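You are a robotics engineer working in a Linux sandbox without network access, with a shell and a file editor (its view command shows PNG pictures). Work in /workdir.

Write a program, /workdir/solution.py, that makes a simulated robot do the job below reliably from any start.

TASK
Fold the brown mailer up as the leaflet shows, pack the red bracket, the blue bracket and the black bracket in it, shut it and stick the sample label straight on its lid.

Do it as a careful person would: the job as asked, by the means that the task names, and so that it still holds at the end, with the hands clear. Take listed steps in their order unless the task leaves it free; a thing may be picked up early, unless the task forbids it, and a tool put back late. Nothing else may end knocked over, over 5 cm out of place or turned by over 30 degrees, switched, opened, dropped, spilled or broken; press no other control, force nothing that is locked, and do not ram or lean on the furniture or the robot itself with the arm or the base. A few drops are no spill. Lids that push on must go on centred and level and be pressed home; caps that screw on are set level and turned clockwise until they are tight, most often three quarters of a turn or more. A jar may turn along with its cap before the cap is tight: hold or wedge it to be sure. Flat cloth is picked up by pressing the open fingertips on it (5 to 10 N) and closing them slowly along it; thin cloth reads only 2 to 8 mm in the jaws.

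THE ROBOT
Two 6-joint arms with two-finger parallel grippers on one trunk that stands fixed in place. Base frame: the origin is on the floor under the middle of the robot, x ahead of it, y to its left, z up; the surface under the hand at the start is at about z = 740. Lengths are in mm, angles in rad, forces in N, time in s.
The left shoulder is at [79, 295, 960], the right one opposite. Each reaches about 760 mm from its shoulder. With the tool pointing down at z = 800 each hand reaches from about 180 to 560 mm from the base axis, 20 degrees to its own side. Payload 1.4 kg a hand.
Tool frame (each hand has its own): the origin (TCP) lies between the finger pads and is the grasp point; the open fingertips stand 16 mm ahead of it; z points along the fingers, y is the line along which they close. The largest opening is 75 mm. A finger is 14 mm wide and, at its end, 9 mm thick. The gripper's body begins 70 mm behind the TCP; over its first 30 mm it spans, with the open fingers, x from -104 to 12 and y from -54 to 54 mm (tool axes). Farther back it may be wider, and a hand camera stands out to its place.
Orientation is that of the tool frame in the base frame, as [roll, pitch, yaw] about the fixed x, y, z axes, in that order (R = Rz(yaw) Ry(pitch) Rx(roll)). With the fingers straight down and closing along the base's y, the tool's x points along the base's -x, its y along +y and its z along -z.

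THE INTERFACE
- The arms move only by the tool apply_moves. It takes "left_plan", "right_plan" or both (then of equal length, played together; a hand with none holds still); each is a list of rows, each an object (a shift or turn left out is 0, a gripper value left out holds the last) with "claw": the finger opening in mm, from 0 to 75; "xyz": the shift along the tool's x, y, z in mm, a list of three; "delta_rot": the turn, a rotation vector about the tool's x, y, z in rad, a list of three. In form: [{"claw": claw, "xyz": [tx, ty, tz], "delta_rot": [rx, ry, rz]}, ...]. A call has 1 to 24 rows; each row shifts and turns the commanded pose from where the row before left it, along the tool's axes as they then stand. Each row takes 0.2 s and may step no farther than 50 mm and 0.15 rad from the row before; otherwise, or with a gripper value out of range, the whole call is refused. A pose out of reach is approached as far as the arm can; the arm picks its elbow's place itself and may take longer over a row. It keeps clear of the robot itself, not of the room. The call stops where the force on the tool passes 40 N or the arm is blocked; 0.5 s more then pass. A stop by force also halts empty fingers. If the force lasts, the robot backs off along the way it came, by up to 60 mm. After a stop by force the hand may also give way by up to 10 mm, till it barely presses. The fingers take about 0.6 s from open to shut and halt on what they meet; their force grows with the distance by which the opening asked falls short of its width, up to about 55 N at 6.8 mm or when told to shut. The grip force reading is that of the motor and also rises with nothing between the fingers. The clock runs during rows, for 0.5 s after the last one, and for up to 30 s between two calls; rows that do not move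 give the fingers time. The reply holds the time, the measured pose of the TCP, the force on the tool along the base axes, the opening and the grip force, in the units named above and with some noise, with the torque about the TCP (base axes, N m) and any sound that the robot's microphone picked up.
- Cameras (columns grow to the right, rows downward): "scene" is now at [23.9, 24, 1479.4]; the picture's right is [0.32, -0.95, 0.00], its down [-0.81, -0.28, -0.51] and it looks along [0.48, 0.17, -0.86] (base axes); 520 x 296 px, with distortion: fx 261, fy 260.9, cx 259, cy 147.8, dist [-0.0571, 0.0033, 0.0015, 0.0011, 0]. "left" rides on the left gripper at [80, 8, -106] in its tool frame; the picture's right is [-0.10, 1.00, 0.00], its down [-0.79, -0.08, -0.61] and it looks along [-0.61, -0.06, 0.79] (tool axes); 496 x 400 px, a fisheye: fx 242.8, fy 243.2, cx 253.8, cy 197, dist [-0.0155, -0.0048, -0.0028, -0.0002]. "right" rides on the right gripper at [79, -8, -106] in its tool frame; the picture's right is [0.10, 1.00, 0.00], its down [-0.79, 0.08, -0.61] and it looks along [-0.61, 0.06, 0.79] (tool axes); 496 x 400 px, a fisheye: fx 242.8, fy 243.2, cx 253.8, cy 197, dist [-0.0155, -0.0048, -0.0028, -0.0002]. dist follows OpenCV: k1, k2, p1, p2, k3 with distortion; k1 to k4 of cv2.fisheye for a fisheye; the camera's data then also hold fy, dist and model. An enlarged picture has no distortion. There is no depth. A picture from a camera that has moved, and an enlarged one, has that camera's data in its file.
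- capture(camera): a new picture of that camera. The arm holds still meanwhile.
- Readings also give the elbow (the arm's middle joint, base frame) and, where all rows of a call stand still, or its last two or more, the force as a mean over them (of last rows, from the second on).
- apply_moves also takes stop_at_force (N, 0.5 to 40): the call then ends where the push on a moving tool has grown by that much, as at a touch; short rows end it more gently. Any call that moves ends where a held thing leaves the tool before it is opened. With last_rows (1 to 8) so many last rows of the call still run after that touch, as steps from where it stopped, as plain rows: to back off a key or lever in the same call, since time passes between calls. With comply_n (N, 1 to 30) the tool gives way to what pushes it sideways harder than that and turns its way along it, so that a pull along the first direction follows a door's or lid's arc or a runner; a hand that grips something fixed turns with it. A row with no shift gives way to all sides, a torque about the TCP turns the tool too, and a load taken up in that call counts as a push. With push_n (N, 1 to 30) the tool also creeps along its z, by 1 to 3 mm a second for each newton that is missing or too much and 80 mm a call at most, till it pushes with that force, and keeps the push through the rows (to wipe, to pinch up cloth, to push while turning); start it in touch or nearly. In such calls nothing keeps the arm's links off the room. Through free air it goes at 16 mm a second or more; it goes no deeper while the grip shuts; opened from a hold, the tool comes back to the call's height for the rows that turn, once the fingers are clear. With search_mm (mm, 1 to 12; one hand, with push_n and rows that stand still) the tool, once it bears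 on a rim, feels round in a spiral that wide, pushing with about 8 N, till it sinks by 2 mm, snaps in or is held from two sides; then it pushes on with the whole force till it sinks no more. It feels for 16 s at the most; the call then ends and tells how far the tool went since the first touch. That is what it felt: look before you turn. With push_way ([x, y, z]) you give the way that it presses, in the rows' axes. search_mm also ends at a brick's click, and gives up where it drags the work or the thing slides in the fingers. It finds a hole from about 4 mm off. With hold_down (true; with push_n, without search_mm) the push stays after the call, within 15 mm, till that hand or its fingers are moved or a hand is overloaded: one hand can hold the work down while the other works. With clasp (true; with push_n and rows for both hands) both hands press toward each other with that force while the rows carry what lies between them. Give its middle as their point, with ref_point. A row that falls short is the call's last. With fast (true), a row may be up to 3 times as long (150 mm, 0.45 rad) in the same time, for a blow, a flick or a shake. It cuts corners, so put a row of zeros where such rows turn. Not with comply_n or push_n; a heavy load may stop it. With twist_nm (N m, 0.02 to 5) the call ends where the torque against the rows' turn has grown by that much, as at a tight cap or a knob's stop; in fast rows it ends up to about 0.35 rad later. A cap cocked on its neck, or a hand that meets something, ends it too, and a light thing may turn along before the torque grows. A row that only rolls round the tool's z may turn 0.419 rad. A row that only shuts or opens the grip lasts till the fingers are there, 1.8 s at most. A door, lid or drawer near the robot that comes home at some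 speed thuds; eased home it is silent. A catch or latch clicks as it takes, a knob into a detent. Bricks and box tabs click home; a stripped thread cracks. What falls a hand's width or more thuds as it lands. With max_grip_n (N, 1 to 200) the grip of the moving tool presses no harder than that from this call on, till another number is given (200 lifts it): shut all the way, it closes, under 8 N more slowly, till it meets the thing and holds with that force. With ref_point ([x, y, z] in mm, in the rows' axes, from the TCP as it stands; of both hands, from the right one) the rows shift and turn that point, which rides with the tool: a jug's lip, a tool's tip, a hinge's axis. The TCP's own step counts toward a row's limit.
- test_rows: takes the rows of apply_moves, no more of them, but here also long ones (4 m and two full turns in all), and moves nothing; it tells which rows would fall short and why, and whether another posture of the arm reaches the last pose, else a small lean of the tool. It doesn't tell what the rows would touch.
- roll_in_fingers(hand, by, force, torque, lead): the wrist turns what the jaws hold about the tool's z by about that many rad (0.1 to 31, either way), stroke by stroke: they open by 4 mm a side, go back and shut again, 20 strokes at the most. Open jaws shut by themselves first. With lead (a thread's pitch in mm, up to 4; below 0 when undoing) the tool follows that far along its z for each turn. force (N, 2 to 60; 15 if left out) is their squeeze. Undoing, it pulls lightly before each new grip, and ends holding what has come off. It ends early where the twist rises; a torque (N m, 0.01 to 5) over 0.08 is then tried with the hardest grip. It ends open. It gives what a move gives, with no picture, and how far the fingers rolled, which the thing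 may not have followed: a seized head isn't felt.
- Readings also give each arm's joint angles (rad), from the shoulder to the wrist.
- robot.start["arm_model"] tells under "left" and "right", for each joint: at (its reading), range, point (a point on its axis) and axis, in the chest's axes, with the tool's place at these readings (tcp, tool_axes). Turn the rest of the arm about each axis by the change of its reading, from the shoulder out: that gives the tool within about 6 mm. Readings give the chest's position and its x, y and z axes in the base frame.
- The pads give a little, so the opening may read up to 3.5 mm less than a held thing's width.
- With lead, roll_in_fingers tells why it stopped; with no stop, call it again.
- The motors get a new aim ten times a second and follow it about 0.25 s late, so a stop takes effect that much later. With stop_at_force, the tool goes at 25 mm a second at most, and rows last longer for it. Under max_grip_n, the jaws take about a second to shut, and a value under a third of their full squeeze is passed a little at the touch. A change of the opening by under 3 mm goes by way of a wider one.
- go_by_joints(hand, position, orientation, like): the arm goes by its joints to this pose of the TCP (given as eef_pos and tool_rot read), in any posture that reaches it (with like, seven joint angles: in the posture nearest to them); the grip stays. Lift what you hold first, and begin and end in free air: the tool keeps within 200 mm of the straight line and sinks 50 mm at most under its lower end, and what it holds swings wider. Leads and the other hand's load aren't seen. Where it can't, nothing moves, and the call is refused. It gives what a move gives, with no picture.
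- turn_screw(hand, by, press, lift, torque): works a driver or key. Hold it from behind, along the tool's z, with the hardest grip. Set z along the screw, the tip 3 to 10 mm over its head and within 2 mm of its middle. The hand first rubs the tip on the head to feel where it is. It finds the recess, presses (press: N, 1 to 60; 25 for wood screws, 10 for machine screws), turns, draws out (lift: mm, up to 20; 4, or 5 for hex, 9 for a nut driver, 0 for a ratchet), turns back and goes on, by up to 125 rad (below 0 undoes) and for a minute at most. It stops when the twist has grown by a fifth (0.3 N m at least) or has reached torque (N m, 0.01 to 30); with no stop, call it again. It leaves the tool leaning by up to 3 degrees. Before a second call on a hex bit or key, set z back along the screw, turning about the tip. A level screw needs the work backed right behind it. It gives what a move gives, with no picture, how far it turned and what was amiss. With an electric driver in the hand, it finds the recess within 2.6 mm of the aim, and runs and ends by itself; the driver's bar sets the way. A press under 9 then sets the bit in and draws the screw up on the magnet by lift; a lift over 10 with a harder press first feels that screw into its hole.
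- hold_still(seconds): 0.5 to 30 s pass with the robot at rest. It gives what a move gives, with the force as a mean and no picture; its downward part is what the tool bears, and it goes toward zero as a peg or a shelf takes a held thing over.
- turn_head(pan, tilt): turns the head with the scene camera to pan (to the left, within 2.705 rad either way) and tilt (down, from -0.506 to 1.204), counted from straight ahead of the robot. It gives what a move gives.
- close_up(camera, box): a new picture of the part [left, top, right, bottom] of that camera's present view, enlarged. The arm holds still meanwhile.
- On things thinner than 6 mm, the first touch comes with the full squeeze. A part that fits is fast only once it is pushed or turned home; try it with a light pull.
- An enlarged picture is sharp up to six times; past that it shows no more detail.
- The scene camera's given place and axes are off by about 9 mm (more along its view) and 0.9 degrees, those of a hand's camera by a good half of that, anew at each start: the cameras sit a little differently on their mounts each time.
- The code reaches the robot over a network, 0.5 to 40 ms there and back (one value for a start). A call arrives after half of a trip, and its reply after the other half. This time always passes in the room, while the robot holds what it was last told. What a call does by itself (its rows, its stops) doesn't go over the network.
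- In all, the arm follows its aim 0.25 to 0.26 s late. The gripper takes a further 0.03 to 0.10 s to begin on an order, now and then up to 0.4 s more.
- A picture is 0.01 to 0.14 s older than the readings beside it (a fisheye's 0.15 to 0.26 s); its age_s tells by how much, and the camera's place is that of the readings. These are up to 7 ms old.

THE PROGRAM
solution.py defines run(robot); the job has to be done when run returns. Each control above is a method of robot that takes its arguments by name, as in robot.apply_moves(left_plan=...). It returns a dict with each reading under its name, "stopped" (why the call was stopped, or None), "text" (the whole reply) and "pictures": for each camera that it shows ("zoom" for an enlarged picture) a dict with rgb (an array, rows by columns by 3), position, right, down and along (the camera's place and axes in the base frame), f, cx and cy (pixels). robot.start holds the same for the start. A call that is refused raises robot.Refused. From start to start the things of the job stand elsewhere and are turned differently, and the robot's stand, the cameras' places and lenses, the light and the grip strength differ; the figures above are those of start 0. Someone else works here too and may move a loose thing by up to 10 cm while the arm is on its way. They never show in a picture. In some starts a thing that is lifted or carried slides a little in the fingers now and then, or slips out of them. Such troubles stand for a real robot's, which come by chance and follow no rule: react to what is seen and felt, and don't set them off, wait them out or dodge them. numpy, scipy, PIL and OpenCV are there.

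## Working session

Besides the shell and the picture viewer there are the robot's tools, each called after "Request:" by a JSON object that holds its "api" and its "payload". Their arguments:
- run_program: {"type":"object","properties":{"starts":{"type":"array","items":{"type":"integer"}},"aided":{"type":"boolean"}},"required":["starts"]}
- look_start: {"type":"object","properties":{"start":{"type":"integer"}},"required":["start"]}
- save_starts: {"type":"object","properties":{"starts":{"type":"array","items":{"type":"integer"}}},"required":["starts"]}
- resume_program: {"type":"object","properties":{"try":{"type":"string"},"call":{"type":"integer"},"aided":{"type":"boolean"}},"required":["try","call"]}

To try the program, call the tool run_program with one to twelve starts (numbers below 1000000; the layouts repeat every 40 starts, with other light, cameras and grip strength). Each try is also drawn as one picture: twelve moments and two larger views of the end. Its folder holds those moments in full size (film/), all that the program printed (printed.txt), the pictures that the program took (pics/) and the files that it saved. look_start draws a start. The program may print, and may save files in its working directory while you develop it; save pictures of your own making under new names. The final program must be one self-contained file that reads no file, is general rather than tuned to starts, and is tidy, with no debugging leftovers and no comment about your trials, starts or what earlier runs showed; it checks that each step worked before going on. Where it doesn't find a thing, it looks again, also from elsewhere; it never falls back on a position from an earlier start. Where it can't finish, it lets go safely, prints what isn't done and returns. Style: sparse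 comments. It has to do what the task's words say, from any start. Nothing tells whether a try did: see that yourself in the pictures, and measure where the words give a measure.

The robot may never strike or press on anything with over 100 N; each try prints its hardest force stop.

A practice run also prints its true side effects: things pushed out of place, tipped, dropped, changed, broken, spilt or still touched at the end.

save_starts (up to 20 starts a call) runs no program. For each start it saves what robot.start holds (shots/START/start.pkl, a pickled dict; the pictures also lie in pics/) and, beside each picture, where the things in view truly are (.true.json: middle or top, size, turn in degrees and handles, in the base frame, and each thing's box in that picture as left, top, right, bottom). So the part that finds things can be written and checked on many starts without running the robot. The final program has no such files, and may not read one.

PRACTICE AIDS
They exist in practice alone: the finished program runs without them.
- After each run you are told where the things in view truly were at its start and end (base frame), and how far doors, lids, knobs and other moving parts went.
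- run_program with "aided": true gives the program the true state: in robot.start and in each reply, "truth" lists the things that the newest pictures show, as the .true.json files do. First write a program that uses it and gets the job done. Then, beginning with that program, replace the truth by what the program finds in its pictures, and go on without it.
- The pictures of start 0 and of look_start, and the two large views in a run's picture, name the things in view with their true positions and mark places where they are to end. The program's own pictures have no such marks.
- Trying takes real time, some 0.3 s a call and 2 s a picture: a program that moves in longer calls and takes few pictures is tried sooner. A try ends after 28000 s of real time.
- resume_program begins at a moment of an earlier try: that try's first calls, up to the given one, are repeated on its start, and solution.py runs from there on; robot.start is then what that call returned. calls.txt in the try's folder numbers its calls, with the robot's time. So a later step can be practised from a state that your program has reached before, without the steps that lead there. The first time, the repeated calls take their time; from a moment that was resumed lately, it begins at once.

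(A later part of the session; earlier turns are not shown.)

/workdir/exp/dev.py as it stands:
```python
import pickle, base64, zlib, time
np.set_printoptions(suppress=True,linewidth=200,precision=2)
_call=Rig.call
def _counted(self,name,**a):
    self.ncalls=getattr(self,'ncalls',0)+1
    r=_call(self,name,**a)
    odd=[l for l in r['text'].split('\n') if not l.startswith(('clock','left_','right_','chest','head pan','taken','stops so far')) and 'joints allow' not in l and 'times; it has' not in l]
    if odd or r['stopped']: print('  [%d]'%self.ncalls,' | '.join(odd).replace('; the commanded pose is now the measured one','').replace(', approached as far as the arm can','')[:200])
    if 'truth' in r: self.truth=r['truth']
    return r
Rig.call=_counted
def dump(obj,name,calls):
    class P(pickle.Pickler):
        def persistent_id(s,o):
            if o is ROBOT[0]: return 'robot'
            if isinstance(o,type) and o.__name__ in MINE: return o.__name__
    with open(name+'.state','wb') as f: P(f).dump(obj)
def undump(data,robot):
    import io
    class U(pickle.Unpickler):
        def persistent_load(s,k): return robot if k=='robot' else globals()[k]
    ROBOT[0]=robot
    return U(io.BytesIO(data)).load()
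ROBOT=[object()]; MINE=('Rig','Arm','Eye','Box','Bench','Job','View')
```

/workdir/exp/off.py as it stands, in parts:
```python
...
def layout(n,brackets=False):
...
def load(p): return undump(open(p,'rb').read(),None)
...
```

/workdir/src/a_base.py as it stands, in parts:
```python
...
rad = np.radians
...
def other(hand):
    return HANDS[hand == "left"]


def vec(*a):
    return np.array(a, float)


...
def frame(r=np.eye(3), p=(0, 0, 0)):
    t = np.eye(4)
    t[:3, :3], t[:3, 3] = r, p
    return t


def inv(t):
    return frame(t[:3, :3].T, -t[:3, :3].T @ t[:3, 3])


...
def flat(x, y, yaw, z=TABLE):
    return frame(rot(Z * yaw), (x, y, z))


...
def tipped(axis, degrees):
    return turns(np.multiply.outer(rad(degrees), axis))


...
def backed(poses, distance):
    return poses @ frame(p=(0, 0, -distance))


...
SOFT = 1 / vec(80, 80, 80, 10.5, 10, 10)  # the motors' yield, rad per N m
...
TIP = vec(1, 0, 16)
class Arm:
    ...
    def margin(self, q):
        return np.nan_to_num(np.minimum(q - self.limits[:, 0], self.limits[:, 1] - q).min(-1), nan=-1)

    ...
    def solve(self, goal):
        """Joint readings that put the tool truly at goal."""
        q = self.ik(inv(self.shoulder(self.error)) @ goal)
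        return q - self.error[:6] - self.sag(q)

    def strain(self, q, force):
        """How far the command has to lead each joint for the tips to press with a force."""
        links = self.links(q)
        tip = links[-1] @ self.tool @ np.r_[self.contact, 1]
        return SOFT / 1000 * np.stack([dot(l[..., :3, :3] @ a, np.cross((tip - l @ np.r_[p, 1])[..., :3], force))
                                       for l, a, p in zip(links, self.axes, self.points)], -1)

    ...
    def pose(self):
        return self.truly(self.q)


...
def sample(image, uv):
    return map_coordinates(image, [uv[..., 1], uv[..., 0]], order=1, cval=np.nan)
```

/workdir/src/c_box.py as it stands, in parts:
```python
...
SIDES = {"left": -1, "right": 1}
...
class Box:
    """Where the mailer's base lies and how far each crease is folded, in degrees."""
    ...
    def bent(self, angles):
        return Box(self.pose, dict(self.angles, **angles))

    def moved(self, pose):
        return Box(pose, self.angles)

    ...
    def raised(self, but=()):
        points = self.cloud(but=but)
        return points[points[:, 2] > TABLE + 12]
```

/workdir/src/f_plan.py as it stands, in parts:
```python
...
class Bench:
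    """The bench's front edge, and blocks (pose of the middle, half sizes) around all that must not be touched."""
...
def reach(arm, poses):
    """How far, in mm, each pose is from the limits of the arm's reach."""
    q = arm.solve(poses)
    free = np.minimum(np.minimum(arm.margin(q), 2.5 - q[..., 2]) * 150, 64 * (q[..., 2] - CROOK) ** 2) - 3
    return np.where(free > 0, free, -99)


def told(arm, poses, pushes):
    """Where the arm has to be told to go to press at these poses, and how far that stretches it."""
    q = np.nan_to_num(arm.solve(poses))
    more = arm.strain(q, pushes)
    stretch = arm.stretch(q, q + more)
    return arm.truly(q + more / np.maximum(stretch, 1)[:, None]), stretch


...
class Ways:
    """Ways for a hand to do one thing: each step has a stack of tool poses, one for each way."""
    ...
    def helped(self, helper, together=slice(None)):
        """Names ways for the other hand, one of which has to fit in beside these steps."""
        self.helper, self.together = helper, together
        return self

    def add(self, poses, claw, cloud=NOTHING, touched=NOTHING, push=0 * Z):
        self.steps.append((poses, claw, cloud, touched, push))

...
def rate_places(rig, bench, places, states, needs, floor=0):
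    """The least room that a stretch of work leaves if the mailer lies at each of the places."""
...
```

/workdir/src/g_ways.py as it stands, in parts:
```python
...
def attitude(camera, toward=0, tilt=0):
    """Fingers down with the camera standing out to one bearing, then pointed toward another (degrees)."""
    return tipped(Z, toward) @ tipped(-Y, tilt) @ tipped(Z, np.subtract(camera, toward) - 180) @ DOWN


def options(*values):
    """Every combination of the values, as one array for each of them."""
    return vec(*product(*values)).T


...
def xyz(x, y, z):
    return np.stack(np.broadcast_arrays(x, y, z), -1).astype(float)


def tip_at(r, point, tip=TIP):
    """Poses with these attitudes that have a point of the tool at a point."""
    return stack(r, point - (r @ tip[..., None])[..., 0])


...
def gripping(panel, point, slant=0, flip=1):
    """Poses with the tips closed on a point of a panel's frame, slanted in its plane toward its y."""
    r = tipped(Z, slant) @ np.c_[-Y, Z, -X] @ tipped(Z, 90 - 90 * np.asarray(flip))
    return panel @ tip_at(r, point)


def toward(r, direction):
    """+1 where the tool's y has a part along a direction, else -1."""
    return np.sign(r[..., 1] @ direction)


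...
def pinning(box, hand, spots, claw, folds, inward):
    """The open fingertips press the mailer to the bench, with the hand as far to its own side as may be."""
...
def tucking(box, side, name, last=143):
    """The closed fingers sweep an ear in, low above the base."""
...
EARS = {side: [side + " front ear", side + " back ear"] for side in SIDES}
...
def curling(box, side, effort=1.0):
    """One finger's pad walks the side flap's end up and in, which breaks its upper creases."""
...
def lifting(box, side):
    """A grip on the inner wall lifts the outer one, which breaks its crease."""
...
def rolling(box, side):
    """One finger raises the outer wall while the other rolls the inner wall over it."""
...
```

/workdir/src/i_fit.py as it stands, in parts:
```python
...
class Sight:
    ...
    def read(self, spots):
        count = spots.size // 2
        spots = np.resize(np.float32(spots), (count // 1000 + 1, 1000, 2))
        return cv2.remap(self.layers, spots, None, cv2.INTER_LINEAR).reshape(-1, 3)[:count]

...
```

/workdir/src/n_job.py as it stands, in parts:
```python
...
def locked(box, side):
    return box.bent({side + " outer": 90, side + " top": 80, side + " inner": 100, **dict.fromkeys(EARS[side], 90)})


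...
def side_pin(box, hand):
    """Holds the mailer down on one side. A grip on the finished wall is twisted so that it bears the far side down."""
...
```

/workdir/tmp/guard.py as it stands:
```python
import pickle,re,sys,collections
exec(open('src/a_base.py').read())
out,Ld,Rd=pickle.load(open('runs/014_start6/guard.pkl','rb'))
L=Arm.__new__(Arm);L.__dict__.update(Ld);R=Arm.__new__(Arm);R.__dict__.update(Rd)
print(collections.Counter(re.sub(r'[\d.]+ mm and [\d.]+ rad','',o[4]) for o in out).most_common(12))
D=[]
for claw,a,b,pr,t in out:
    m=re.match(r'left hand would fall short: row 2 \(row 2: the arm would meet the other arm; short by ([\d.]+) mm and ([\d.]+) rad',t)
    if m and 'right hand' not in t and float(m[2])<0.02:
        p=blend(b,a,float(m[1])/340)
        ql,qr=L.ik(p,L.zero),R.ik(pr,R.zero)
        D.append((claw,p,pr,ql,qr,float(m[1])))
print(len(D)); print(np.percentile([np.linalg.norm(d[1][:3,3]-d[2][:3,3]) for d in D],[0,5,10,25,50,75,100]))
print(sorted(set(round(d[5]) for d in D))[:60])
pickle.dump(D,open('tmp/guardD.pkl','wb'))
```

```bash
cd /workdir && cat > tmp/w2.py <<'E'
exec(open('exp/off.py').read())
j=load('runs/131_start78/s419.state'); rig=j.rig
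def comp(arm,pose,tip):
    q=arm.solve(pose)
    if arm.margin(q)<0: return None
    arm.contact=tip; J=np.array([arm.strain(q,e) for e in np.eye(3)])/(SOFT/1000); arm.contact=TIP
    return J@np.diag(SOFT/1000)@J.T
for side,pl in (('left',(440,105,-90)),('left',(400,180,-100)),('right',(420,180,-100)),('right',(400,130,-80)),('right',(400,205,-60)),('right',(480,155,-90))):
    box=j.box.moved(flat(pl[0],pl[1],rad(pl[2]))); s=SIDES[side]; arm=rig[side]; print(side,pl)
    for cam in (-90,90):
      for fw in (-10,0,8,15,24,33):
        r=tipped(X,fw)@tipped(Y,s*5)@attitude(cam); tip=vec(8,toward(r,s*X)*37.5,16)
        P=box.pose@tip_at(r,vec(s*214,-3,0),tip); C=comp(arm,P,tip)
        if C is None: continue
        R=box.pose[:3,:3]*(-s,1,1); C=R.T@C@R; K=np.linalg.inv(C)
        st=told(arm,P[None],(-s*box.pose[:3,0]*10)[None])[1][0]
        print('   cam',cam,'fw',fw,'reach %.0f'%reach(arm,P[None])[0],'C x',C[0].round(1),'Czz %.1f'%C[2,2],'K x',K[0].round(2),'Kzz %.2f'%K[2,2],'stretch %.2f'%st)
E
OMP_NUM_THREADS=1 python3 tmp/w2.py
```

```text
left (440, 105, -90)
   cam -90 fw -10 reach 59 C x [ 5.4 -0.2 -0.4] Czz 2.8 K x [0.19 0.01 0.03] Kzz 0.37 stretch 0.61
   cam -90 fw 0 reach 105 C x [ 5.4 -0.1 -0.4] Czz 2.2 K x [0.19 0.   0.04] Kzz 0.46 stretch 0.64
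   cam -90 fw 8 reach 109 C x [ 5.4 -0.  -0.4] Czz 2.0 K x [ 0.19 -0.01  0.05] Kzz 0.55 stretch 0.66
   cam -90 fw 15 reach 83 C x [ 5.4  0.1 -0.5] Czz 2.0 K x [ 0.19 -0.01  0.06] Kzz 0.66 stretch 0.68
   cam -90 fw 24 reach 52 C x [ 5.4  0.1 -0.5] Czz 2.4 K x [ 0.19 -0.03  0.08] Kzz 0.87 stretch 0.71
   cam -90 fw 33 reach 24 C x [ 5.4  0.2 -0.4] Czz 3.0 K x [ 0.2  -0.06  0.12] Kzz 1.20 stretch 0.73
left (400, 180, -100)
   cam -90 fw -10 reach 62 C x [ 5.6 -0.9 -0.6] Czz 2.9 K x [0.19 0.03 0.05] Kzz 0.37 stretch 0.67
   cam -90 fw 0 reach 103 C x [ 5.7 -1.2 -0.8] Czz 2.3 K x [0.19 0.02 0.06] Kzz 0.45 stretch 0.71
   cam -90 fw 8 reach 110 C x [ 5.9 -1.3 -1. ] Czz 2.1 K x [0.19 0.02 0.08] Kzz 0.54 stretch 0.74
   cam -90 fw 15 reach 85 C x [ 6.  -1.5 -1.3] Czz 2.1 K x [0.19 0.01 0.11] Kzz 0.65 stretch 0.77
   cam -90 fw 24 reach 56 C x [ 6.1 -1.6 -1.6] Czz 2.4 K x [ 0.2  -0.02  0.15] Kzz 0.84 stretch 0.81
   cam -90 fw 33 reach 30 C x [ 6.3 -1.6 -1.9] Czz 3.0 K x [ 0.21 -0.06  0.21] Kzz 1.13 stretch 0.85
right (420, 180, -100)
   cam -90 fw -10 reach 39 C x [6.5 1.  0.5] Czz 3.1 K x [ 0.16 -0.03 -0.03] Kzz 0.34 stretch 0.84
   cam -90 fw 0 reach 70 C x [7.2 1.4 0.8] Czz 2.6 K x [ 0.15 -0.03 -0.05] Kzz 0.39 stretch 0.92
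   cam -90 fw 8 reach 95 C x [7.8 1.6 1.1] Czz 2.5 K x [ 0.14 -0.03 -0.06] Kzz 0.44 stretch 0.98
   cam -90 fw 15 reach 116 C x [8.2 1.7 1.4] Czz 2.4 K x [ 0.14 -0.02 -0.07] Kzz 0.49 stretch 1.02
   cam -90 fw 24 reach 110 C x [8.6 1.5 1.8] Czz 2.6 K x [ 0.14 -0.01 -0.09] Kzz 0.55 stretch 1.07
   cam -90 fw 33 reach 91 C x [8.9 1.3 2. ] Czz 2.9 K x [ 0.14  0.01 -0.11] Kzz 0.60 stretch 1.11
   cam 90 fw 15 reach -99 C x [8.7 1.2 1.9] Czz 3.3 K x [ 0.13  0.02 -0.09] Kzz 0.57 stretch 1.07
   cam 90 fw 24 reach 2 C x [8.3 0.7 1.9] Czz 3.8 K x [ 0.14  0.04 -0.1 ] Kzz 0.56 stretch 1.02
   cam 90 fw 33 reach 4 C x [7.7 0.3 1.8] Czz 4.2 K x [ 0.15  0.07 -0.1 ] Kzz 0.51 stretch 0.95
right (400, 130, -80)
   cam -90 fw -10 reach 6 C x [6.  0.3 0. ] Czz 3.3 K x [ 0.17 -0.01 -0.  ] Kzz 0.31 stretch 0.66
   cam -90 fw 0 reach 46 C x [6.2 0.7 0.2] Czz 2.8 K x [ 0.16 -0.01 -0.01] Kzz 0.36 stretch 0.71
   cam -90 fw 8 reach 81 C x [6.4 1.  0.4] Czz 2.6 K x [ 0.16 -0.02 -0.02] Kzz 0.42 stretch 0.75
   cam -90 fw 15 reach 112 C x [6.5 1.2 0.7] Czz 2.7 K x [ 0.16 -0.02 -0.03] Kzz 0.48 stretch 0.78
   cam -90 fw 24 reach 102 C x [6.7 1.4 1. ] Czz 3.0 K x [ 0.16 -0.01 -0.04] Kzz 0.59 stretch 0.82
   cam -90 fw 33 reach 73 C x [6.9 1.6 1.3] Czz 3.5 K x [ 0.16 -0.   -0.05] Kzz 0.73 stretch 0.86
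right (400, 205, -60)
   cam -90 fw 15 reach 2 C x [7.4 0.1 0.1] Czz 4.3 K x [ 0.14 -0.   -0.  ] Kzz 0.29 stretch 0.72
   cam -90 fw 24 reach 43 C x [7.4 0.3 0.2] Czz 4.7 K x [ 0.14 -0.   -0.  ] Kzz 0.35 stretch 0.75
   cam -90 fw 33 reach 84 C x [7.4 0.4 0.3] Czz 5.4 K x [ 0.13 -0.   -0.  ] Kzz 0.43 stretch 0.79
right (480, 155, -90)
   cam -90 fw 0 reach -99 C x [6.7 0.5 0.4] Czz 3.4 K x [ 0.15 -0.01 -0.02] Kzz 0.30 stretch 0.76
   cam -90 fw 8 reach 31 C x [7.1 0.9 0.8] Czz 3.2 K x [ 0.15 -0.01 -0.03] Kzz 0.34 stretch 0.81
   cam -90 fw 15 reach 58 C x [7.3 1.1 1. ] Czz 3.3 K x [ 0.14 -0.01 -0.04] Kzz 0.38 stretch 0.85
   cam -90 fw 24 reach 95 C x [7.6 1.3 1.4] Czz 3.6 K x [ 0.14 -0.   -0.06] Kzz 0.44 stretch 0.90
   cam -90 fw 33 reach 120 C x [7.8 1.4 1.8] Czz 4.1 K x [ 0.14  0.01 -0.07] Kzz 0.52 stretch 0.94
```

```bash
cd /workdir && cat tmp/e.py; cat exp/dry.py | head -80; cat src/c_box.py
```

```text
import sys,glob; sys.path.insert(0,'/workdir')
from sub import sub
def cut(p,a,b,new):
    f=glob.glob('/workdir/src/%s_*.py'%p)[0]; s=open(f).read(); i=s.index(a); j=s.index(b,i) if b else len(s); open(f,'w').write(s[:i]+new+s[j:])
"dry run with ideal physics"
exec(open('/workdir/tmp/t2.py').read().split("if __name__")[0])
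import traceback
class Refused(Exception): pass
def dry(n,angles=None,pose=None,locked_=(),packed=False):
    j=mkjob(n,not packed); rig=j.rig; rig.robot=types.SimpleNamespace(Refused=Refused)
    if angles: j.box=Box(pose if pose is not None else j.box.pose,angles)
    for s in locked_: j.locked.append(s); j.box=locked(j.box,s)
    if packed: j.packed=dict(zip(BRACKETS,SLOTS))
    def play(rows,restore=True):
        for h,(p,c) in rows[-1].items():
            a=rig[h]; a.command=p; a.claw=c; a.q=a.want; a.width=max(c,3); a.squeeze=9
        if any(f.name=='roll' for f in traceback.extract_stack()): rig.clicks+=0.2
    rig.play=play; rig.call=lambda *a,**k: None
    j.observe=lambda hand=None: None; j.spot=lambda *a,**k: True; j.spot_label=lambda *a,**k: True; j.sight_label=lambda *a: None; j.label_on_lid=lambda: np.eye(4)
    ap=j.approach
    def approach(make,mate=None,look=None):
        t=time.time(); w=ap(make,mate,look); print('   %s/%s %s room %.0f %.0fs'%(*[f.name for f in traceback.extract_stack()[-3:-1]],w.hand,w.room,time.time()-t),flush=True); return w
    j.approach=approach; fp=j.find_place
    def find_place(works,wishes=()):
        t=time.time(); p=fp(works,wishes); print('   place',pz(p),'%.0f'%j.rate(j.bench,works,p[None],-12)[0],['%.0f'%j.rate(j.bench,[w],p[None],-12)[0] for w in wishes],'%.0fs'%(time.time()-t)); return p
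    j.find_place=find_place; pe=j.pending
    def pending():
        w,s=pe(); print(w,pz(j.box.pose),flush=True); return w,s
    j.pending=pending
    return j
if __name__=='__main__':
    j=dry(int(sys.argv[1])); j.work()


# ---------------------------------------------------------------- the mailer

CARD = 3.0
MID = CARD / 2
WALL_X, WALL_Y, EAR_X, WING_X = 93.4, 56.6, 90.2, 82.6
TOP_X, INNER_X, END_X = 151.4, 158.2, 213.8
LID_Y, TUCK_Y, END_Y = 114.5, 224.6, 277.0
SIDES = {"left": -1, "right": 1}


def both(half):
    return np.array(half + [(-x, y) for x, y in half[::-1] if x], float)


class Panel:
    """One stiff piece of the blank. Its frame sits on its crease, with x pointing across it and z inward."""

    def __init__(self, parent, origin, bearing, outline):
        self.parent = parent
        self.seat = flat(*origin, rad(bearing), MID)
        outline = np.array(outline, float)
        area = np.sum(outline[:, 0] * np.roll(outline[:, 1], -1) - outline[:, 1] * np.roll(outline[:, 0], -1))
        outline = outline if area > 0 else outline[::-1]
        self.outline = at(inv(self.seat), np.c_[outline, np.full(len(outline), MID)])
        self.length = self.outline[:, 0].max()
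        corners = self.outline[:, :2].astype(np.float32)
        grid = np.mgrid[8:self.length:14, -98:99:14].reshape(2, -1).T
        inside = [p for p in grid if cv2.pointPolygonTest(corners, tuple(map(float, p)), True) > 3]
        rim = [a + (b - a) * s for a, b in zip(corners, np.roll(corners, -1, 0))
               for s in np.arange(0, 1, 1 / np.ceil(np.linalg.norm(b - a) / 8))]
        self.points = np.pad(np.array(rim + inside), ((0, 0), (0, 1)))
        self.rim = self.points[:len(rim)]


def cut_panels():
    notch = [(0, -103.3), (5.5, -104.8), (9.5, -108.8), (11, -114.3)]
    ear = vec((90.2, 60), (138, 60), (142, 64), (142, 96.8), (117.5, 110.8), (90.2, 112.5))
    wing = vec((82.6, 117.7), (92.3, 119.2), (102.6, 125.6), (114.7, 138.7), (130.8, 164.3), (130.8, 201.2),
               (82.6, 217.6))
    tuck = [(77.1, TUCK_Y), (77.1, 253), (76.1, 260.7), (72.2, 268.4), (64.7, 274.5), (54.5, END_Y)]
    inner = [(53.9, INNER_X), (50.8, END_X), (41, END_X), (39.5, 216.5), (20, 216.5), (18.5, END_X)]
    panels = {
        "base": Panel(None, (0, 0), 0, both([(WALL_X, -WALL_Y), (WALL_X, WALL_Y)])),
        "front": Panel("base", (0, -WALL_Y), -90, both(notch + [(EAR_X, -114.3), (EAR_X, -WALL_Y)])),
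        "back": Panel("base", (0, WALL_Y), 90, both([(EAR_X, WALL_Y), (EAR_X, LID_Y)])),
        "lid": Panel("back", (0, LID_Y), 90, both([(WING_X, LID_Y), (WING_X, TUCK_Y)])),
        "tuck": Panel("lid", (0, TUCK_Y), 90, both(tuck))}
    for side, s in SIDES.items():
        bearing = 90 - 90 * s
        for name, parent, x, half in (("outer", "base", WALL_X, [(58.2, WALL_X), (58.2, TOP_X)]),
                                      ("top", side + " outer", TOP_X, [(53.9, TOP_X), (53.9, INNER_X)]),
                                      ("inner", side + " top", INNER_X, inner)):
            panels[side + " " + name] = Panel(parent, (s * x, 0), bearing, both(half)[:, ::-1] * (s, 1))
        panels[side + " front ear"] = Panel("front", (s * EAR_X, -80), bearing, ear * (s, -1))
        panels[side + " back ear"] = Panel("back", (s * EAR_X, 80), bearing, ear * (s, 1))
        panels[side + " wing"] = Panel("lid", (s * WING_X, 182), bearing, wing * (s, 1))
    return panels


PANELS = cut_panels()


def chain(name):
    """A panel and all that hang on it."""
    names = [name]
    for child, panel in PANELS.items():
        if panel.parent in names:
            names.append(child)
    return names


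def folded(degrees):
    return stack(tipped(-Y, degrees), 0 * X)


class Box:
    """Where the mailer's base lies and how far each crease is folded, in degrees."""

    def __init__(self, pose, angles=None):
        self.pose = pose
        self.angles = dict(dict.fromkeys(list(PANELS)[1:], 0.0), **(angles or {}))
        self.frames = {}

    def crease(self, name):
        """The panel's frame as it would be with its crease flat."""
        panel = PANELS[name]
        if panel.parent is None:
            return self.pose @ panel.seat
        return self.frame(panel.parent) @ inv(PANELS[panel.parent].seat) @ panel.seat

    def frame(self, name):
        if name not in self.frames:
            self.frames[name] = self.crease(name) @ folded(self.angles.get(name, 0))
        return self.frames[name]

    def bent(self, angles):
        return Box(self.pose, dict(self.angles, **angles))

    def moved(self, pose):
        return Box(pose, self.angles)

    def cloud(self, names=PANELS, but=()):
        return np.concatenate([at(self.frame(name), PANELS[name].points) for name in names if name not in but])

    def raised(self, but=()):
        points = self.cloud(but=but)
        return points[points[:, 2] > TABLE + 12]
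```

```bash
cd /workdir && cat tmp/t2.py | head -20; cat > tmp/f1.py <<'E'
exec(open('exp/off.py').read())
rig,b,box,B,lab=layout(0)
box=locked(Box(flat(420,150,rad(-90)),{'front':86,'back':85,'right front ear':-9,'right back ear':-10,'right wing':-7}),'left')
tucked=box.bent(dict.fromkeys(EARS['right'],86))
def frontgrip(box,hand,xs=(28,58)):
    s=SIDES[hand]
    x,slant,flip=options(xs,(0,15,30,42),(1,-1))
    w=Ways(hand,slant/20); poses=gripping(box.frame('front'),xyz(30,s*x,0),-s*slant,flip); rest=box.raised(['front'])
    w.add(backed(poses,50),26,rest); w.add(poses,26,rest); w.add(poses,0,push=-13*Z); return w
def basepin(box,hand): return pinning(box, hand, list(product((15,30, 45), (-20, -5, 10))), 36, [dict.fromkeys(EARS[other(hand)], 86)], 0.3)
fg=frontgrip(tucked,'left'); print(len(fg.sample[0]),(inv(box.pose)@fg.steps[1][0])[fg.sample[0]][:,:3,2:].round(1).reshape(-1,6)[:4])
bp=basepin(tucked,'left'); print(len(bp.steps[0][0]),len(bp.sample[0]))
cl=side_pin(tucked,'left'); roll=rolling(tucked,'right')
W={'ears':[tucking(box,'right','right front ear'),tucking(box.bent({'right front ear':86}),'right','right back ear')],
 'curl':[lifting(tucked,'right'),curling(tucked,'right')],'roll':[roll],'clamp':[cl],'fg':[fg],'bp':[bp],
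 'roll+clamp':[copy(roll).helped(cl,slice(5,None,4))],'roll+fg':[copy(roll).helped(fg,slice(5,None,4))]}
E=Bench(); E.front=100
P=np.array([flat(x,y,rad(a)) for a in range(-130,-39,10) for x in range(300,541,20) for y in range(30,381,25)])
R={}
for k,n in W.items():
    t=time.time(); R[k]=rate_places(rig,E,P,[box],n,-2); print(k,'%.1fs'%(time.time()-t),(R[k]>5).sum(),flush=True)
pickle.dump((P,R),open('tmp/f1.pkl','wb'))
def show(r):
    r=r.reshape(10,13,15)
    print('     '+' '.join('%-15d'%a for a in range(-130,-39,10)))
    for i,x in enumerate(range(300,541,20)): print(x,'',' '.join(''.join('#' if v>8 else '+' if v>3 else '-' if v>-1 else '.' for v in r[a,i]) for a in range(10)))
for k in W: print(k,'(y 30..380)'); show(R[k])
E
OMP_NUM_THREADS=1 python3 tmp/f1.py
```

```text
exec(open('/workdir/exp/off.py').read())
import sys
def mkjob(n,brackets=False):
    rig,b,box,B,lab=layout(n,brackets); j=Job.__new__(Job); j.rig,j.bench,j.box,j.label=rig,b,box,lab; j.brackets=B if brackets else {}; j.doubt={}
    j.packed, j.locked, j.shunned, j.labelled = {}, [], [], False; j.pressed=False; j.shuttings=0; j.laid=None; j.lies=dict.fromkeys(BRACKETS,False); j.tabs=dict.fromkeys(SIDES,0)
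    for h in HANDS:
        a=rig[h]; a.q=a.solve(home_pose(a)); a.command=a.fk(a.q); a.forget()
    return j
if __name__=='__main__':
  for n in map(int,sys.argv[1:]):
    j=mkjob(n); t=time.time(); s='%2d e%d '%(n,j.bench.front); R=lambda w,p: j.rate(j.bench,[w],p[None],-12)[0]
    j.box=j.box.bent({'front':25}); f,bk=front_work(j.box),back_work(j.box); p=j.find_place([f],[bk]); s+='F%s %.0f %.0f'%(pz(p),R(f,p),R(bk,p))
    j.box=Box(p,{'front':52}); w=sweeping(j.box,'left'); m=j.postures(w); pin=j.choose([wall_pin(j.box,'right')],m); w2=j.choose([sweeping(j.box,'left')],j.postures(pin) if 0 else balls(j.rig['right'],np.r_[[pin.legs[1][0]],told(j.rig['right'],pin.legs[1][0][None],-18*Z[None])[0]]))
    s+=' [%.0f %.0f]'%(pin.room,w2.room)
    j.box=Box(p,{'front':84}); bk=back_work(j.box); p=j.find_place([bk]); s+=' B%s %.0f'%(pz(p),R(bk,p))
    j.box=Box(p,{'front':84,'back':84}); ws=[side_work(j.box,[x]) for x in SIDES]; p=j.find_place([side_work(j.box,list(SIDES))],ws); s+=' S%s %.0f %.0f'%(pz(p),R(ws[0],p),R(ws[1],p))
    print(s,'%.0fs'%(time.time()-t),flush=True)
11 [[ -0.3 -22.9   0.1 -59.8  -1.   46.6]
 [ -0.3 -54.8   0.1 -59.8  -1.   47.1]
 [ -0.3 -24.8   0.1 -59.8  -1.   47.1]
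 [ -0.3 -52.9   0.1 -59.8  -1.   46.6]]
813 18
ears 3.9s 489
curl 1.2s 763
roll 0.8s 481
clamp 1.1s 1519
fg 0.8s 1791
bp 0.7s 1758
roll+clamp 47.0s 309
roll+fg 40.6s 0
ears (y 30..380)
     -130            -120            -110            -100            -90             -80             -70             -60             -50             -40            
300  ............... ............... ............... ............... ............... .....--........ ..#######...... #####.......... #-............. ...............
320  ............... ............... ............... ............... ............... .----##+++++... .-#####+....... ###+........... ............... ...............
340  ............... ............... ............... ............... ............... .##########.... +#####-........ #+............. ............... ...............
360  ............... ............... ............... .-------------. -#############. +########+..... ####+.......... ............... ............... ...............
380  ..---.......... .+++++......... +####-------... #############+. #############.. ########....... ##+............ ............... ............... ...............
400  ++###-......... ######+-----... #############.. #############.. ###########+... ######-........ ............... ............... ............... ...............
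420  ########++..... ############+.. #############.. ############+.. ##########-.... ###+........... ............... ............... ............... ...............
440  ##########-.... ############... ############... ############... ########+...... +.............. ............... ............... ............... ...............
460  ###########.... ###########+... ############... ###########+... ######-........ ............... ............... ............... ............... ...............
480  ###########.... ###########.... ###########.... ##########+.... ##+-........... ............... ............... ............... ............... ...............
500  ##########..... ##########+.... ##########+.... #########...... ............... ............... ............... ............... ............... ...............
520  ##########..... ##########..... ##########..... ######+........ ............... ............... ............... ............... ............... ...............
540  #########...... #########-..... #########...... ++-............ ............... ............... ............... ............... ............... ...............
curl (y 30..380)
     -130            -120            -110            -100            -90             -80             -70             -60             -50             -40            
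300  ............... ............... ............... ............... ............... ............... ############+.. #############-. ############+.. ###########-...
320  ............... ............... ............... ............... ............... #+++########-.. #############+. #############.. ############... ##########+....
340  ............... ............... ............... ............... .......+++++... #############.. #############.. ############+.. ###########+... ##########.....
360  ............... ............... ............... ............... .....-+#####... #############.. ############+.. ############... ###########.... #########......
380  ............... ............... ............... .......-----... +--+########-.. ############+.. ############... ###########+... ##########..... ########.......
400  ............... ............... ............... ......-####.... ############... ############... ###########+... ###########.... #########-..... #######........
420  ............... ............... .......----.... .....+#####-... ###########+... ###########+... ###########.... ##########..... ########-...... ######.........
440  ............... ............... ......-###..... ---+#######.... ###########.... ###########.... ##########-.... #########-..... #######-....... -++-...........
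460  ............... ......+++...... .....+####..... ##########+.... ##########+.... ##########-.... #########+..... ########-...... ######......... ...............
480  .....+++....... .....-+++...... ...-+####+..... ##########..... ##########..... #########+..... #########...... #######-....... ####+.......... ...............
500  ...--+++....... ....-###-...... -++######...... #########-..... #########-..... #########...... ########....... ######......... +++............ ...............
520  ...++++........ ...+####....... ########+...... #########...... ########+...... ########....... #######........ ####-.......... ............... ...............
540  ...+++-........ .-+####-....... ########....... ########....... ########....... #######........ #####+......... ##+............ ............... ...............
roll (y 30..380)
     -130            -120            -110            -100            -90             -80             -70             -60             -50             -40            
300  ............... ............... ............... ............... ............... ............... ............... -------++++.... ###########+... #######........
320  ............... ............... ............... ............... ............... ............... -----+++++-.... ############... ###########.... ###+-..........
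340  ............... ............... ............... ............... .........-..... ++++######-.... ###########+... ############... ##########..... ...............
360  ............... ............... ............... .......--...... #########+..... ###########.... ###########.... ###########-... ########+...... ...............
380  ............... ............... ............... ......+#+...... ##########..... ##########-.... ###########.... ###########.... #####+......... ...............
400  ............... ............... ............... ...-+###+...... #########-..... ##########..... ##########-.... #########+..... ............... ...............
420  ............... ............... ......-........ ########....... #########...... #########+..... ##########..... ########+...... ............... ...............
440  ............... ............... .....++........ ########....... ########+...... #########...... #########-..... #######-....... ............... ...............
460  ............... ............... ..-+##+........ #######-....... ########....... ########+...... #########...... ............... ............... ...............
480  ............... ............... ######......... #######........ #######+....... ########....... ########....... ............... ............... ...............
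500  ............... ...--.......... #####+......... ######+........ #######........ #######+....... ######+........ ............... ............... ...............
520  ............... -+#+........... #####.......... ######......... ######+........ #######........ -+++-.......... ............... ............... ...............
540  ............... ###-........... ####-.......... #####.......... ######......... ######......... ............... ............... ............... ...............
clamp (y 30..380)
     -130            -120            -110            -100            -90             -80             -70             -60             -50             -40            
300  ............... ............... ...----..---... ............... ............... ............... ............... ............... ............... ...............
320  ............... +++++++++++++++ ############### ------------... ............... ............... ............... ............... ............... ...............
340  --------------- ############### ############### ############### ####+++++++++++ ..---.......... ............... ............... ............... ...............
360  ############### ############### ############### ############### ############### ############### ----------++--- ....--........- .....-......... ++++--........-
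380  ############### ############### ############### ############### ############### ############### ############### #######++++#### ######+--.-++## ######+-....-+#
400  ############### ############### ############### ############### ############### ############### ############### ############### ############### ###############
420  ############### ############### ############### ############### ############### ############### ############### ############### ############### ###############
440  ############### ############### ############### ############### ############### ############### ############### ############### ############### ###############
460  ############### ############### ############### ############### ############### ############### ############### ############### ############### ###############
480  ############### ############### ############### ############### ############### ############### ############### ############### ############### ###############
500  ############### ############### ############### ############### ############### ############### ############### ############### ############### ###############
520  ############### ############### ############### ############### ############### ############### ############### ############### ############### ###############
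540  ############### ############### ############### ############### ############### ############### ############### ############### ############### ###############
fg (y 30..380)
     -130            -120            -110            -100            -90             -80             -70             -60             -50             -40            
300  ............... ............... +++..........+# ------........+ ########-...... #########+..... ##########+.... +###########+.. ++############# ++#############
320  ............... +++++....-+++++ ####+--....-+## #######+.....+# #########.....- ##########+.... ############-.. ##############+ ############### ###############
340  --------------- ############### #######..-+#### ########+..-+## ##########...+# ###########+..- ##############+ ############### ############### ###############
360  ############### ############### ############### #########++#### ###########-+## #############+# ############### ############### ############### ###############
380  ############### ############### ############### ############### ############### ############### ############### ############### ############### ###############
400  ############### ############### ############### ############### ############### ############### ############### ############### ############### ###############
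420  ############### ############### ############### ############### ############### ############### ############### ############### ############### ###############
440  ############### ############### ############### ############### ############### ############### ############### ############### ############### ###############
460  ############### ############### ############### ############### ############### ############### ############### ############### ############### ###############
480  ############### ############### ############### ############### ############### ############### ############### ############### ############### ###############
500  ############### ############### ############### ############### ############### ############### ############### ############### ############### ###############
520  ############### ############### ############### ############### ############### ############### ############### ############### ############### +##############
540  ############### ############### ############### ############### ############### ############### ############### ############### +############## .+#############
bp (y 30..380)
     -130            -120            -110            -100            -90             -80             -70             -60             -50             -40            
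300  ............... ............... ###########.... #############.. #####++--++#+#+ ####+......+### ###+........+## ##+..........-# ............... ...---.........
320  ............... ++++++++++..-++ ###########-... #############-. ############### ######+++###### #####-....-+### ####-.......-## ###+-........-# ..+####-.......
340  --------------- #########+++### ###########+-++ #############+. ############### ############### ############### ######+---+#### #######+-..-+## ########+....+#
360  ############### ############### ############### ##############+ ############### ############### ############### ############### #########+##### ##########++###
380  ############### ############### ############### ############### ############### ############### ############### ############### ############### ###############
400  ############### ############### ############### ############### ############### ############### ############### ############### ############### ###############
420  ############### ############### ############### ############### ############### ############### ############### ############### ############### ###############
440  ############### ############### ############### ############### ############### ############### ############### ############### ############### ###############
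460  ############### ############### ############### ############### ############### ############### ############### ############### ############### ###############
480  ############### ############### ############### ############### ############### ############### ############### ############### ############### ###############
500  ############### ############### ############### ############### ############### ############### ############### ############### ############### ###############
520  ############### ############### ############### ############### ############### ############### ############### ############### ############### ###############
540  ############### ############### ############### ############### ############### ############### ############### ############### ############### ###############
roll+clamp (y 30..380)
     -130            -120            -110            -100            -90             -80             -70             -60             -50             -40            
300  ............... ............... ............... ............... ............... ............... ............... ............... ............... ...............
320  ............... ............... ............... ............... ............... ............... ............... ............... ............... ...............
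340  ............... ............... ............... ............... ............... ....-.......... ............... ............... ............... ...............
360  ............... ............... ............... .......--...... ----+++--...... -++###+#++-.... .---------+.... ....--......... .....-......... ...............
380  ............... ............... ............... ......++-...... -++++++++...... ++#######+-.... --++#######.... ---+++#++++.... ++++++......... ...............
400  ............... ............... ............... ...-++++....... #++++++++-..... +########+..... ++++######-.... +++++####+..... ............... ...............
420  ............... ............... ......-........ +-++++#+....... ##+###+#+...... #########+..... ++########..... ++++####+...... ............... ...............
440  ............... ............... .....++........ +++++##+....... ########+...... #########...... #########-..... +######-....... ............... ...............
460  ............... ............... ..-+##......... ##+####-....... ########....... ########+...... #########...... ............... ............... ...............
480  ............... ............... #####+......... ######+........ #######+....... ########....... ########....... ............... ............... ...............
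500  ............... ...--.......... #####-......... ######+........ #######........ #######+....... ######+........ ............... ............... ...............
520  ............... -+#+........... ####+.......... ######......... ######+........ #######........ -+++-.......... ............... ............... ...............
540  ............... ###............ ####-.......... #####.......... ######......... ######......... ............... ............... ............... ...............
roll+fg (y 30..380)
     -130            -120            -110            -100            -90             -80             -70             -60             -50             -40            
300  ............... ............... ............... ............... ............... ............... ............... ............... ............... ...............
320  ............... ............... ............... ............... ............... ............... ............... ............... ............... ...............
340  ............... ............... ............... ............... ............... ............... ............... ............... ............... ...............
360  ............... ............... ............... ............... ............... ............... ............... ............... ............... ...............
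380  ............... ............... ............... ............... ............... ............... ............... ............... ............... ...............
400  ............... ............... ............... ............... ............... ............... ............... ............... ............... ...............
420  ............... ............... ............... ............... ............... ............... ............... ............... ............... ...............
440  ............... ............... ............... ............... ............... ............... ............... ............... ............... ...............
460  ............... ............... ............... ............... ............... ............... ............... ............... ............... ...............
480  ............... ............... ............... ............... ............... ............... ............... ............... ............... ...............
500  ............... ............... ............... ............... ............... ............... ............... ............... ............... ...............
520  ............... ............... ............... ............... ............... ............... ............... ............... ............... ...............
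540  ............... ............... ............... ............... ............... ............... ............... ............... ............... ...............
```

```bash
cd /workdir && sed -n 330,521p src/g_ways.py; grep -n -A14 "^shut #734" runs/131_start47/log.txt | cut -c1-330;  grep -A8 "^shut #906" runs/131_start78/log.txt | cut -c1-330; sed -n 740,746p runs/131_start47/calls.txt | cut -c1-300
```

```text
    s = SIDES[side]
    r = gripping(np.eye(4), 0 * X, -s * (90 - slant), flip)[:, :3, :3]
    return box.frame("lid")[:3, :3] @ r @ tipped(X, swing * flip)


def holding(box, side):
    """A pinch on the lid and its flat wing."""
    slant, flip = options((0, 15, 30, 45, 60), (1, -1))
    ways, rest = Ways(side), box.cloud(but=[side + " wing", "lid"])
    poses = tip_at(lid_attitudes(box, side, slant, 0 * slant, flip),
                   at(box.frame("lid"), (38, -SIDES[side] * (WING_X - 12), 0)))
    ways.add(backed(poses, 70), 40, box.cloud())
    ways.add(poses, 40, rest)
    return ways


def bending(box, side, name):
    """A grip on a wing or on the tuck turns it on its crease."""
    s = SIDES[side]
    if name == "tuck":
        spot, slant, flip = options(range(3), (0, 20, 35, 50, 65, 80, 90), (1, -1))
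        point, slant, angles = vec((30, 52, 0), (24, 62, 0), (34, 30, 0))[spot.astype(int)] * (1, -s, 1), -s * slant, (30, 55, 75, 95, 75, 55)
    else:
        y, slant, flip = options((-10, 0, 8), (0, 15, 30, 45, 60), (1, -1))
        point, slant, angles = xyz(24, y * s, 0), s * slant, (20, 42, 65, 42)
    ways, rest = Ways(side), box.cloud(but=[name])
    poses = [gripping(box.bent({name: a}).frame(name), point, slant, flip) for a in (box.angles[name], *angles)]
    ways.add(backed(poses[0], 50), 30, rest)
    ways.add(poses[0], 30, rest)
    for pose in poses[1:]:
        ways.add(pose, 0, rest)
    ways.add(poses[-1], 30, rest)
    ways.add(backed(poses[-1], 50), 30, rest)
    return ways


def folding(box, side):
    """One finger pushes a wing over while the other passes behind the lid; then they pinch it flat."""
    name = side + " wing"
    slant, swing, flip = options((0, 8, 15, 22, 30, 38, 45, 60), (-8, 0, 8), (1, -1))
    ways, r = Ways(side, np.abs(swing) / 5), lid_attitudes(box, side, slant, swing, flip)
    crease, rest = box.crease(name), box.cloud(but=[name, "lid"])
    y = at(inv(crease), at(box.frame("lid"), (55, 0, 0)))[1]
    lead = xyz(1, toward(r, crease[:3, 2]) * 24.5, 16)
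    ways.add(backed(tip_at(r, at(crease, (40, y, -4)), lead), 45), 40, box.cloud())
    for x, z, along, across in ((40, -4, 0, 0), (33, 18, 0, 0.5), (18, 34, -1, 1), (0, 38, -2, 0.3),
                                (-20, 38, -3, -0.5), (-42, 38, -2.5, -0.5)):
        ways.add(tip_at(r, at(crease, (x, y, z)), lead), 40, rest, push=crease[:3, :3] @ vec(along, 0, across))
    ways.add(shifted(ways.steps[-1][0], -crease[:3, 2] * 13), 0, rest)
    return ways


def tipping(box, hand, grips):
    """The hand that pinches the lid folds it forward against the bench."""
    ways, hold = Ways(hand), inv(box.frame("lid")) @ grips
    for angle, force in ((box.angles["lid"], 0), (15, 3), (30, 3), (45, 3), (28, 0)):
        lid = box.bent({"lid": angle}).frame("lid")
        ways.add(lid @ hold, 0, push=-Z * force)
    return ways


STOPS = (5, 25, 45)


def backing(box, hand):
    """One finger stands on the bench, and so makes the other a firm stop halfway up the back wall."""
    s, claw = SIDES[hand], 40
    r = attitudes(range(0, 360, 15), range(0, 360, 15), (24, 32, 40, 48))
    wall = inv(box.pose) @ box.frame("back")
    tips = tip_corners(r, claw)
    lead = tips[np.arange(len(r)), (tips @ wall[:3, 2]).argmax(1)]
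    height = lead[:, 2] - tips[..., 2].min(1)
    r, lead, height = (a[height > 20] for a in (r, lead, height))
    y = WALL_Y + MID + height / np.tan(rad(box.angles["back"]))
    poses = np.concatenate([stack(r, xyz(s * x, y, height) - lead) for x in STOPS])
    ways = Ways(hand, np.repeat(STOPS, len(r)) / 6 - np.tile(np.minimum(height, 36), len(STOPS)) / 5)
    lid = np.concatenate([box.bent({"lid": a}).cloud(["lid", "tuck"]) for a in (box.angles["lid"], 60)])
    ways.add(box.pose @ shifted(poses, (0, 20, 20)), claw, box.cloud())
    ways.add(box.pose @ shifted(poses, Y * 2), claw, np.r_[lid, box.cloud(but=["lid", "tuck", "back", "base"])], box.cloud(["back"]), -12 * Z)
    ways.lines = s * np.repeat(STOPS, len(r))
    return ways


# The lid's slope, the tuck's fold, and the push on the tuck.
TUCK = ((122, 68, 1.5), (131, 86, 4.5), (138, 108, 7), (146, 112, 7.5), (158, 109, 6))


def shutting(box, hand, line=None, deeper=0):
    """The lower finger steers the tuck in behind the front wall, then the upper one brings the lid down."""
    line = -5 * SIDES[hand] if line is None else line
    tilt, lean, swing, camera, aside = options((42, 48), (-24, -12, 0, 12, 24), (-24, -12, 0, 12, 24), (0, 180), (0, 12, 24))
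    ways, x = Ways(hand, (np.abs(lean) + np.abs(swing)) / 8 + aside / 3), line + SIDES[hand] * aside
    r = box.pose[:3, :3] @ tipped(Z, swing) @ tipped(Y, lean) @ tipped(X, tilt) @ attitude(camera)
    lower, back, lid, tuck = -toward(r, box.pose[:3, 1]), *(box.angles[name] for name in ("back", "lid", "tuck"))
    for slope, fold, force in ((0, tuck - 26, 0), (0, tuck - 6, 0), *TUCK):
        bent = box.bent({"lid": max(lid, slope - back), "tuck": fold + deeper * force / 5})
        panel = bent.frame("tuck")
        ways.add(tip_at(r, at(panel, xyz(40, -x, -MID)), xyz(1, lower * 21, 16)), 42,
                 bent.raised(chain("lid") + ["front"]), push=panel[:3, :3] @ vec(-min(force, 1), 0, force))
    for y, z, claw, force in ((-51, 57, 42, 2), (-60, 62, 30, 0), (-60, 62, 22, 0)):
        ways.add(tip_at(r, at(box.pose, xyz(x, y, z)), xyz(1, lower * claw / 2, 16)), claw,
                 push=box.pose[:3, :3] @ vec(0, force, -4))
    ways.add(shifted(ways.steps[-1][0], Z * 34), 22)
    return ways


def pressing(box, hand):
    """The closed fingertips press the lid home."""
    poses = box.pose @ standing(LEVEL, 0, vec(0, -34, 60))
    ways = Ways(hand, (1 + LEVEL[:, 2, 2]) * 8)
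    for up, force in ((70, 0), (25, 0), (0, 0), (0, 8), (0, 0), (60, 0)):
        ways.add(shifted(poses, Z * up), 0, box.cloud() if up > 60 else NOTHING, push=-Z * force)
    return ways


# ---------------------------------------------------------------- ways to move the brackets and the label

def cuboid(xs, ys, zs):
    return vec(*product(xs, ys, zs))


STANDING = np.array([cuboid((-12, 12), (-33, 33), (0, 5)), cuboid((-4, 4), (-29, 29), (0, 30)),
                     cuboid((-7, 7), (-31, -21), (31, 36)), cuboid((-7, 7), (21, 31), (31, 36))])
LYING = frame(rot(Y * rad(99)), (-16, 0, 12))
BRACKET = {False: STANDING, True: at(LYING, STANDING)}


def moving(hand, name, start, lies, ends, cloud, claw=48, twists=(-20, 0, 20), leans=(0,)):
    """A grip across a bracket takes it from one pose to any of the others. Jaws set askew turn it as they shut."""
    camera, tilt, twist, lean, end = options((90, 270), (-46, -36, -24, -12, 0, 12, 24, 36, 46), twists, leans,
                                             range(len(ends)))
    ways = Ways(hand, np.abs(tilt) / 12 + np.abs(twist) / 9 + np.abs(lean) / 5, but=[name])
    ways.ends, r = ends[end.astype(int)], attitude(camera, camera + 180, tilt)
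    claw, height, held = (claw + 13, 8, 36) if lies else (claw, 14, 8)
    hold, askew = tip_at(r, Z * height), tipped(Z, twist) @ tipped(Y, lean) @ r
    pick = tip_at(askew, xyz(-lean / 20, 0, height))
    pick[:, 2, 3] += np.maximum(3 - pick[:, 2, 3] - tip_corners(askew, claw)[..., 2].min(1), 0)
    pick = start @ pick
    own = np.r_[cuboid((-7, 7), (-33, -20, 20, 33), (8, 22, 36)), cuboid((-12, 12), (-22, 0, 22), [6])]
    ways.add(backed(pick, 60), claw, cloud)
    ways.add(pick, claw, cloud, at(start @ LYING if lies else start, own))
    ways.add(shifted(pick, Z * 70), held)
    ways.add(shifted(ways.ends @ hold, Z * 70), held, cloud)
    ways.add(ways.ends @ hold, held + 16, cloud)
    ways.add(backed(ways.ends @ hold, 75), held + 16, cloud)
    return ways


MANNERS = ({}, {"claw": 62, "twists": (-42, 42)}, {"claw": 38, "twists": (-35, -18, 0, 18, 35), "leans": (-42, -24, 24, 42)})


def slots(box, x):
    return np.array([box.pose @ flat(x, 0, yaw, CARD + 1) for yaw in (0, np.pi)])


FAR_END = (0, 24)


def label_places(box):
    return [box.pose @ flat(18, 4, turn, 59) for turn in (0, np.pi)]


def labelling(box, hand, label, place):
    """A pinch on the label's overhang takes it off the feeder and lays it on the lid."""
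    slope, slant, flip = options((25, 35, 45), (-75, -55, -35, -18, 0, 18, 35, 55, 75), (1, -1))
    ways = Ways(hand, np.abs(slope - 25) / 8 + np.abs(slant) / 25, but=["label"])
    ways.place = place

    def grip(slope, up):
        edge = stack(tipped(Z, -90) @ tipped(-Y, slope), xyz(np.sign(slant) * np.minimum(np.abs(slant) / 3, 18), -26, up))
        return gripping(edge, 0 * X, slant, flip)

    pick, lay = label @ grip(slope, 0), place @ grip(slope + 8, 9)
    ways.add(backed(pick, 45), 30, box.cloud())
    ways.add(pick, 30, box.cloud())
    ways.add(shifted(pick, Z * 15 - label[:3, 1] * 10), 0)
    ways.add(shifted(pick, Z * 70 - label[:3, 1] * 30), 0)
    ways.add(shifted(lay, Z * 60), 0)
    ways.add(lay, 0, box.cloud(but=["lid"]))
    for back, up in ((0, 6), (14, 6), (40, 10), (60, 40)):
        ways.add(shifted(lay, Z * up - place[:3, 1] * back), 14)
    return ways.helped(dabbing(other(hand), place, [FAR_END]), slice(-5, None, 2))


def dabbing(hand, place, spots, cloud=NOTHING):
    """The closed fingertips press on spots of the label."""
    ways = Ways(hand, (1 + LEVEL[:, 2, 2]) * 8)
    for spot in spots:
        poses = place @ standing(LEVEL, 0, vec(*spot, 0))
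        ways.add(shifted(poses, Z * 22), 0, cloud)
        ways.add(poses, 0, cloud)
    return ways
81:shut #734 1892s
82-   #738   back=85
83-  [743] right hand out of reach: row 24 (row 24: the arm would meet the other arm; short by 18.0 mm and 0.052 rad)
84-  [744] right hand out of reach: row 3 (row 3: the arm would meet the other arm; short by 3.0 mm and 0.0 rad)
85-   in shut
86-While trying to shut the lid: a hand fell short
87-   withdraw #744
88-  [746] left hand out of reach: row 1 (row 1: the arm would meet the other arm; short by 15.0 mm and 0.035 rad)
89-  [748] left hand out of reach: row 1 (row 1: the arm would meet the other arm; short by 14.0 mm and 0.017 rad)
90-   #752   lid=-2 rw=103
91-   #759   rw=108
92-shut #759 1938s
93-   #763   lid=1
94-  [768] right hand out of reach: row 20 (row 20: the arm would meet the other arm; short by 19.0 mm and 0.052 rad)
95-   #770 (385 26 -81) d4  rw=104
shut #906 2348s
   #909   lid=22
   shut right room 2
  [914] left hand out of reach: row 23 (row 23: the arm would meet the other arm; short by 10.0 mm and 0.035 rad)
   #916 (383 -27 -108) d5  tuck=80 ro=92
   ERR#916 tuck:80/52 
  [917] left hand out of reach: row 1 (row 1: the arm would meet the other arm; short by 14.0 mm and 0.035 rad)
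   in shut
While trying to shut the lid: a hand fell short
740 1401.6 s apply_moves
741 1403.4 s apply_moves
742 1404.9 s apply_moves
743 1410.8 s apply_moves
744 1411.9 s apply_moves
745 1411.9 s close_up
746 1412.7 s apply_moves
```

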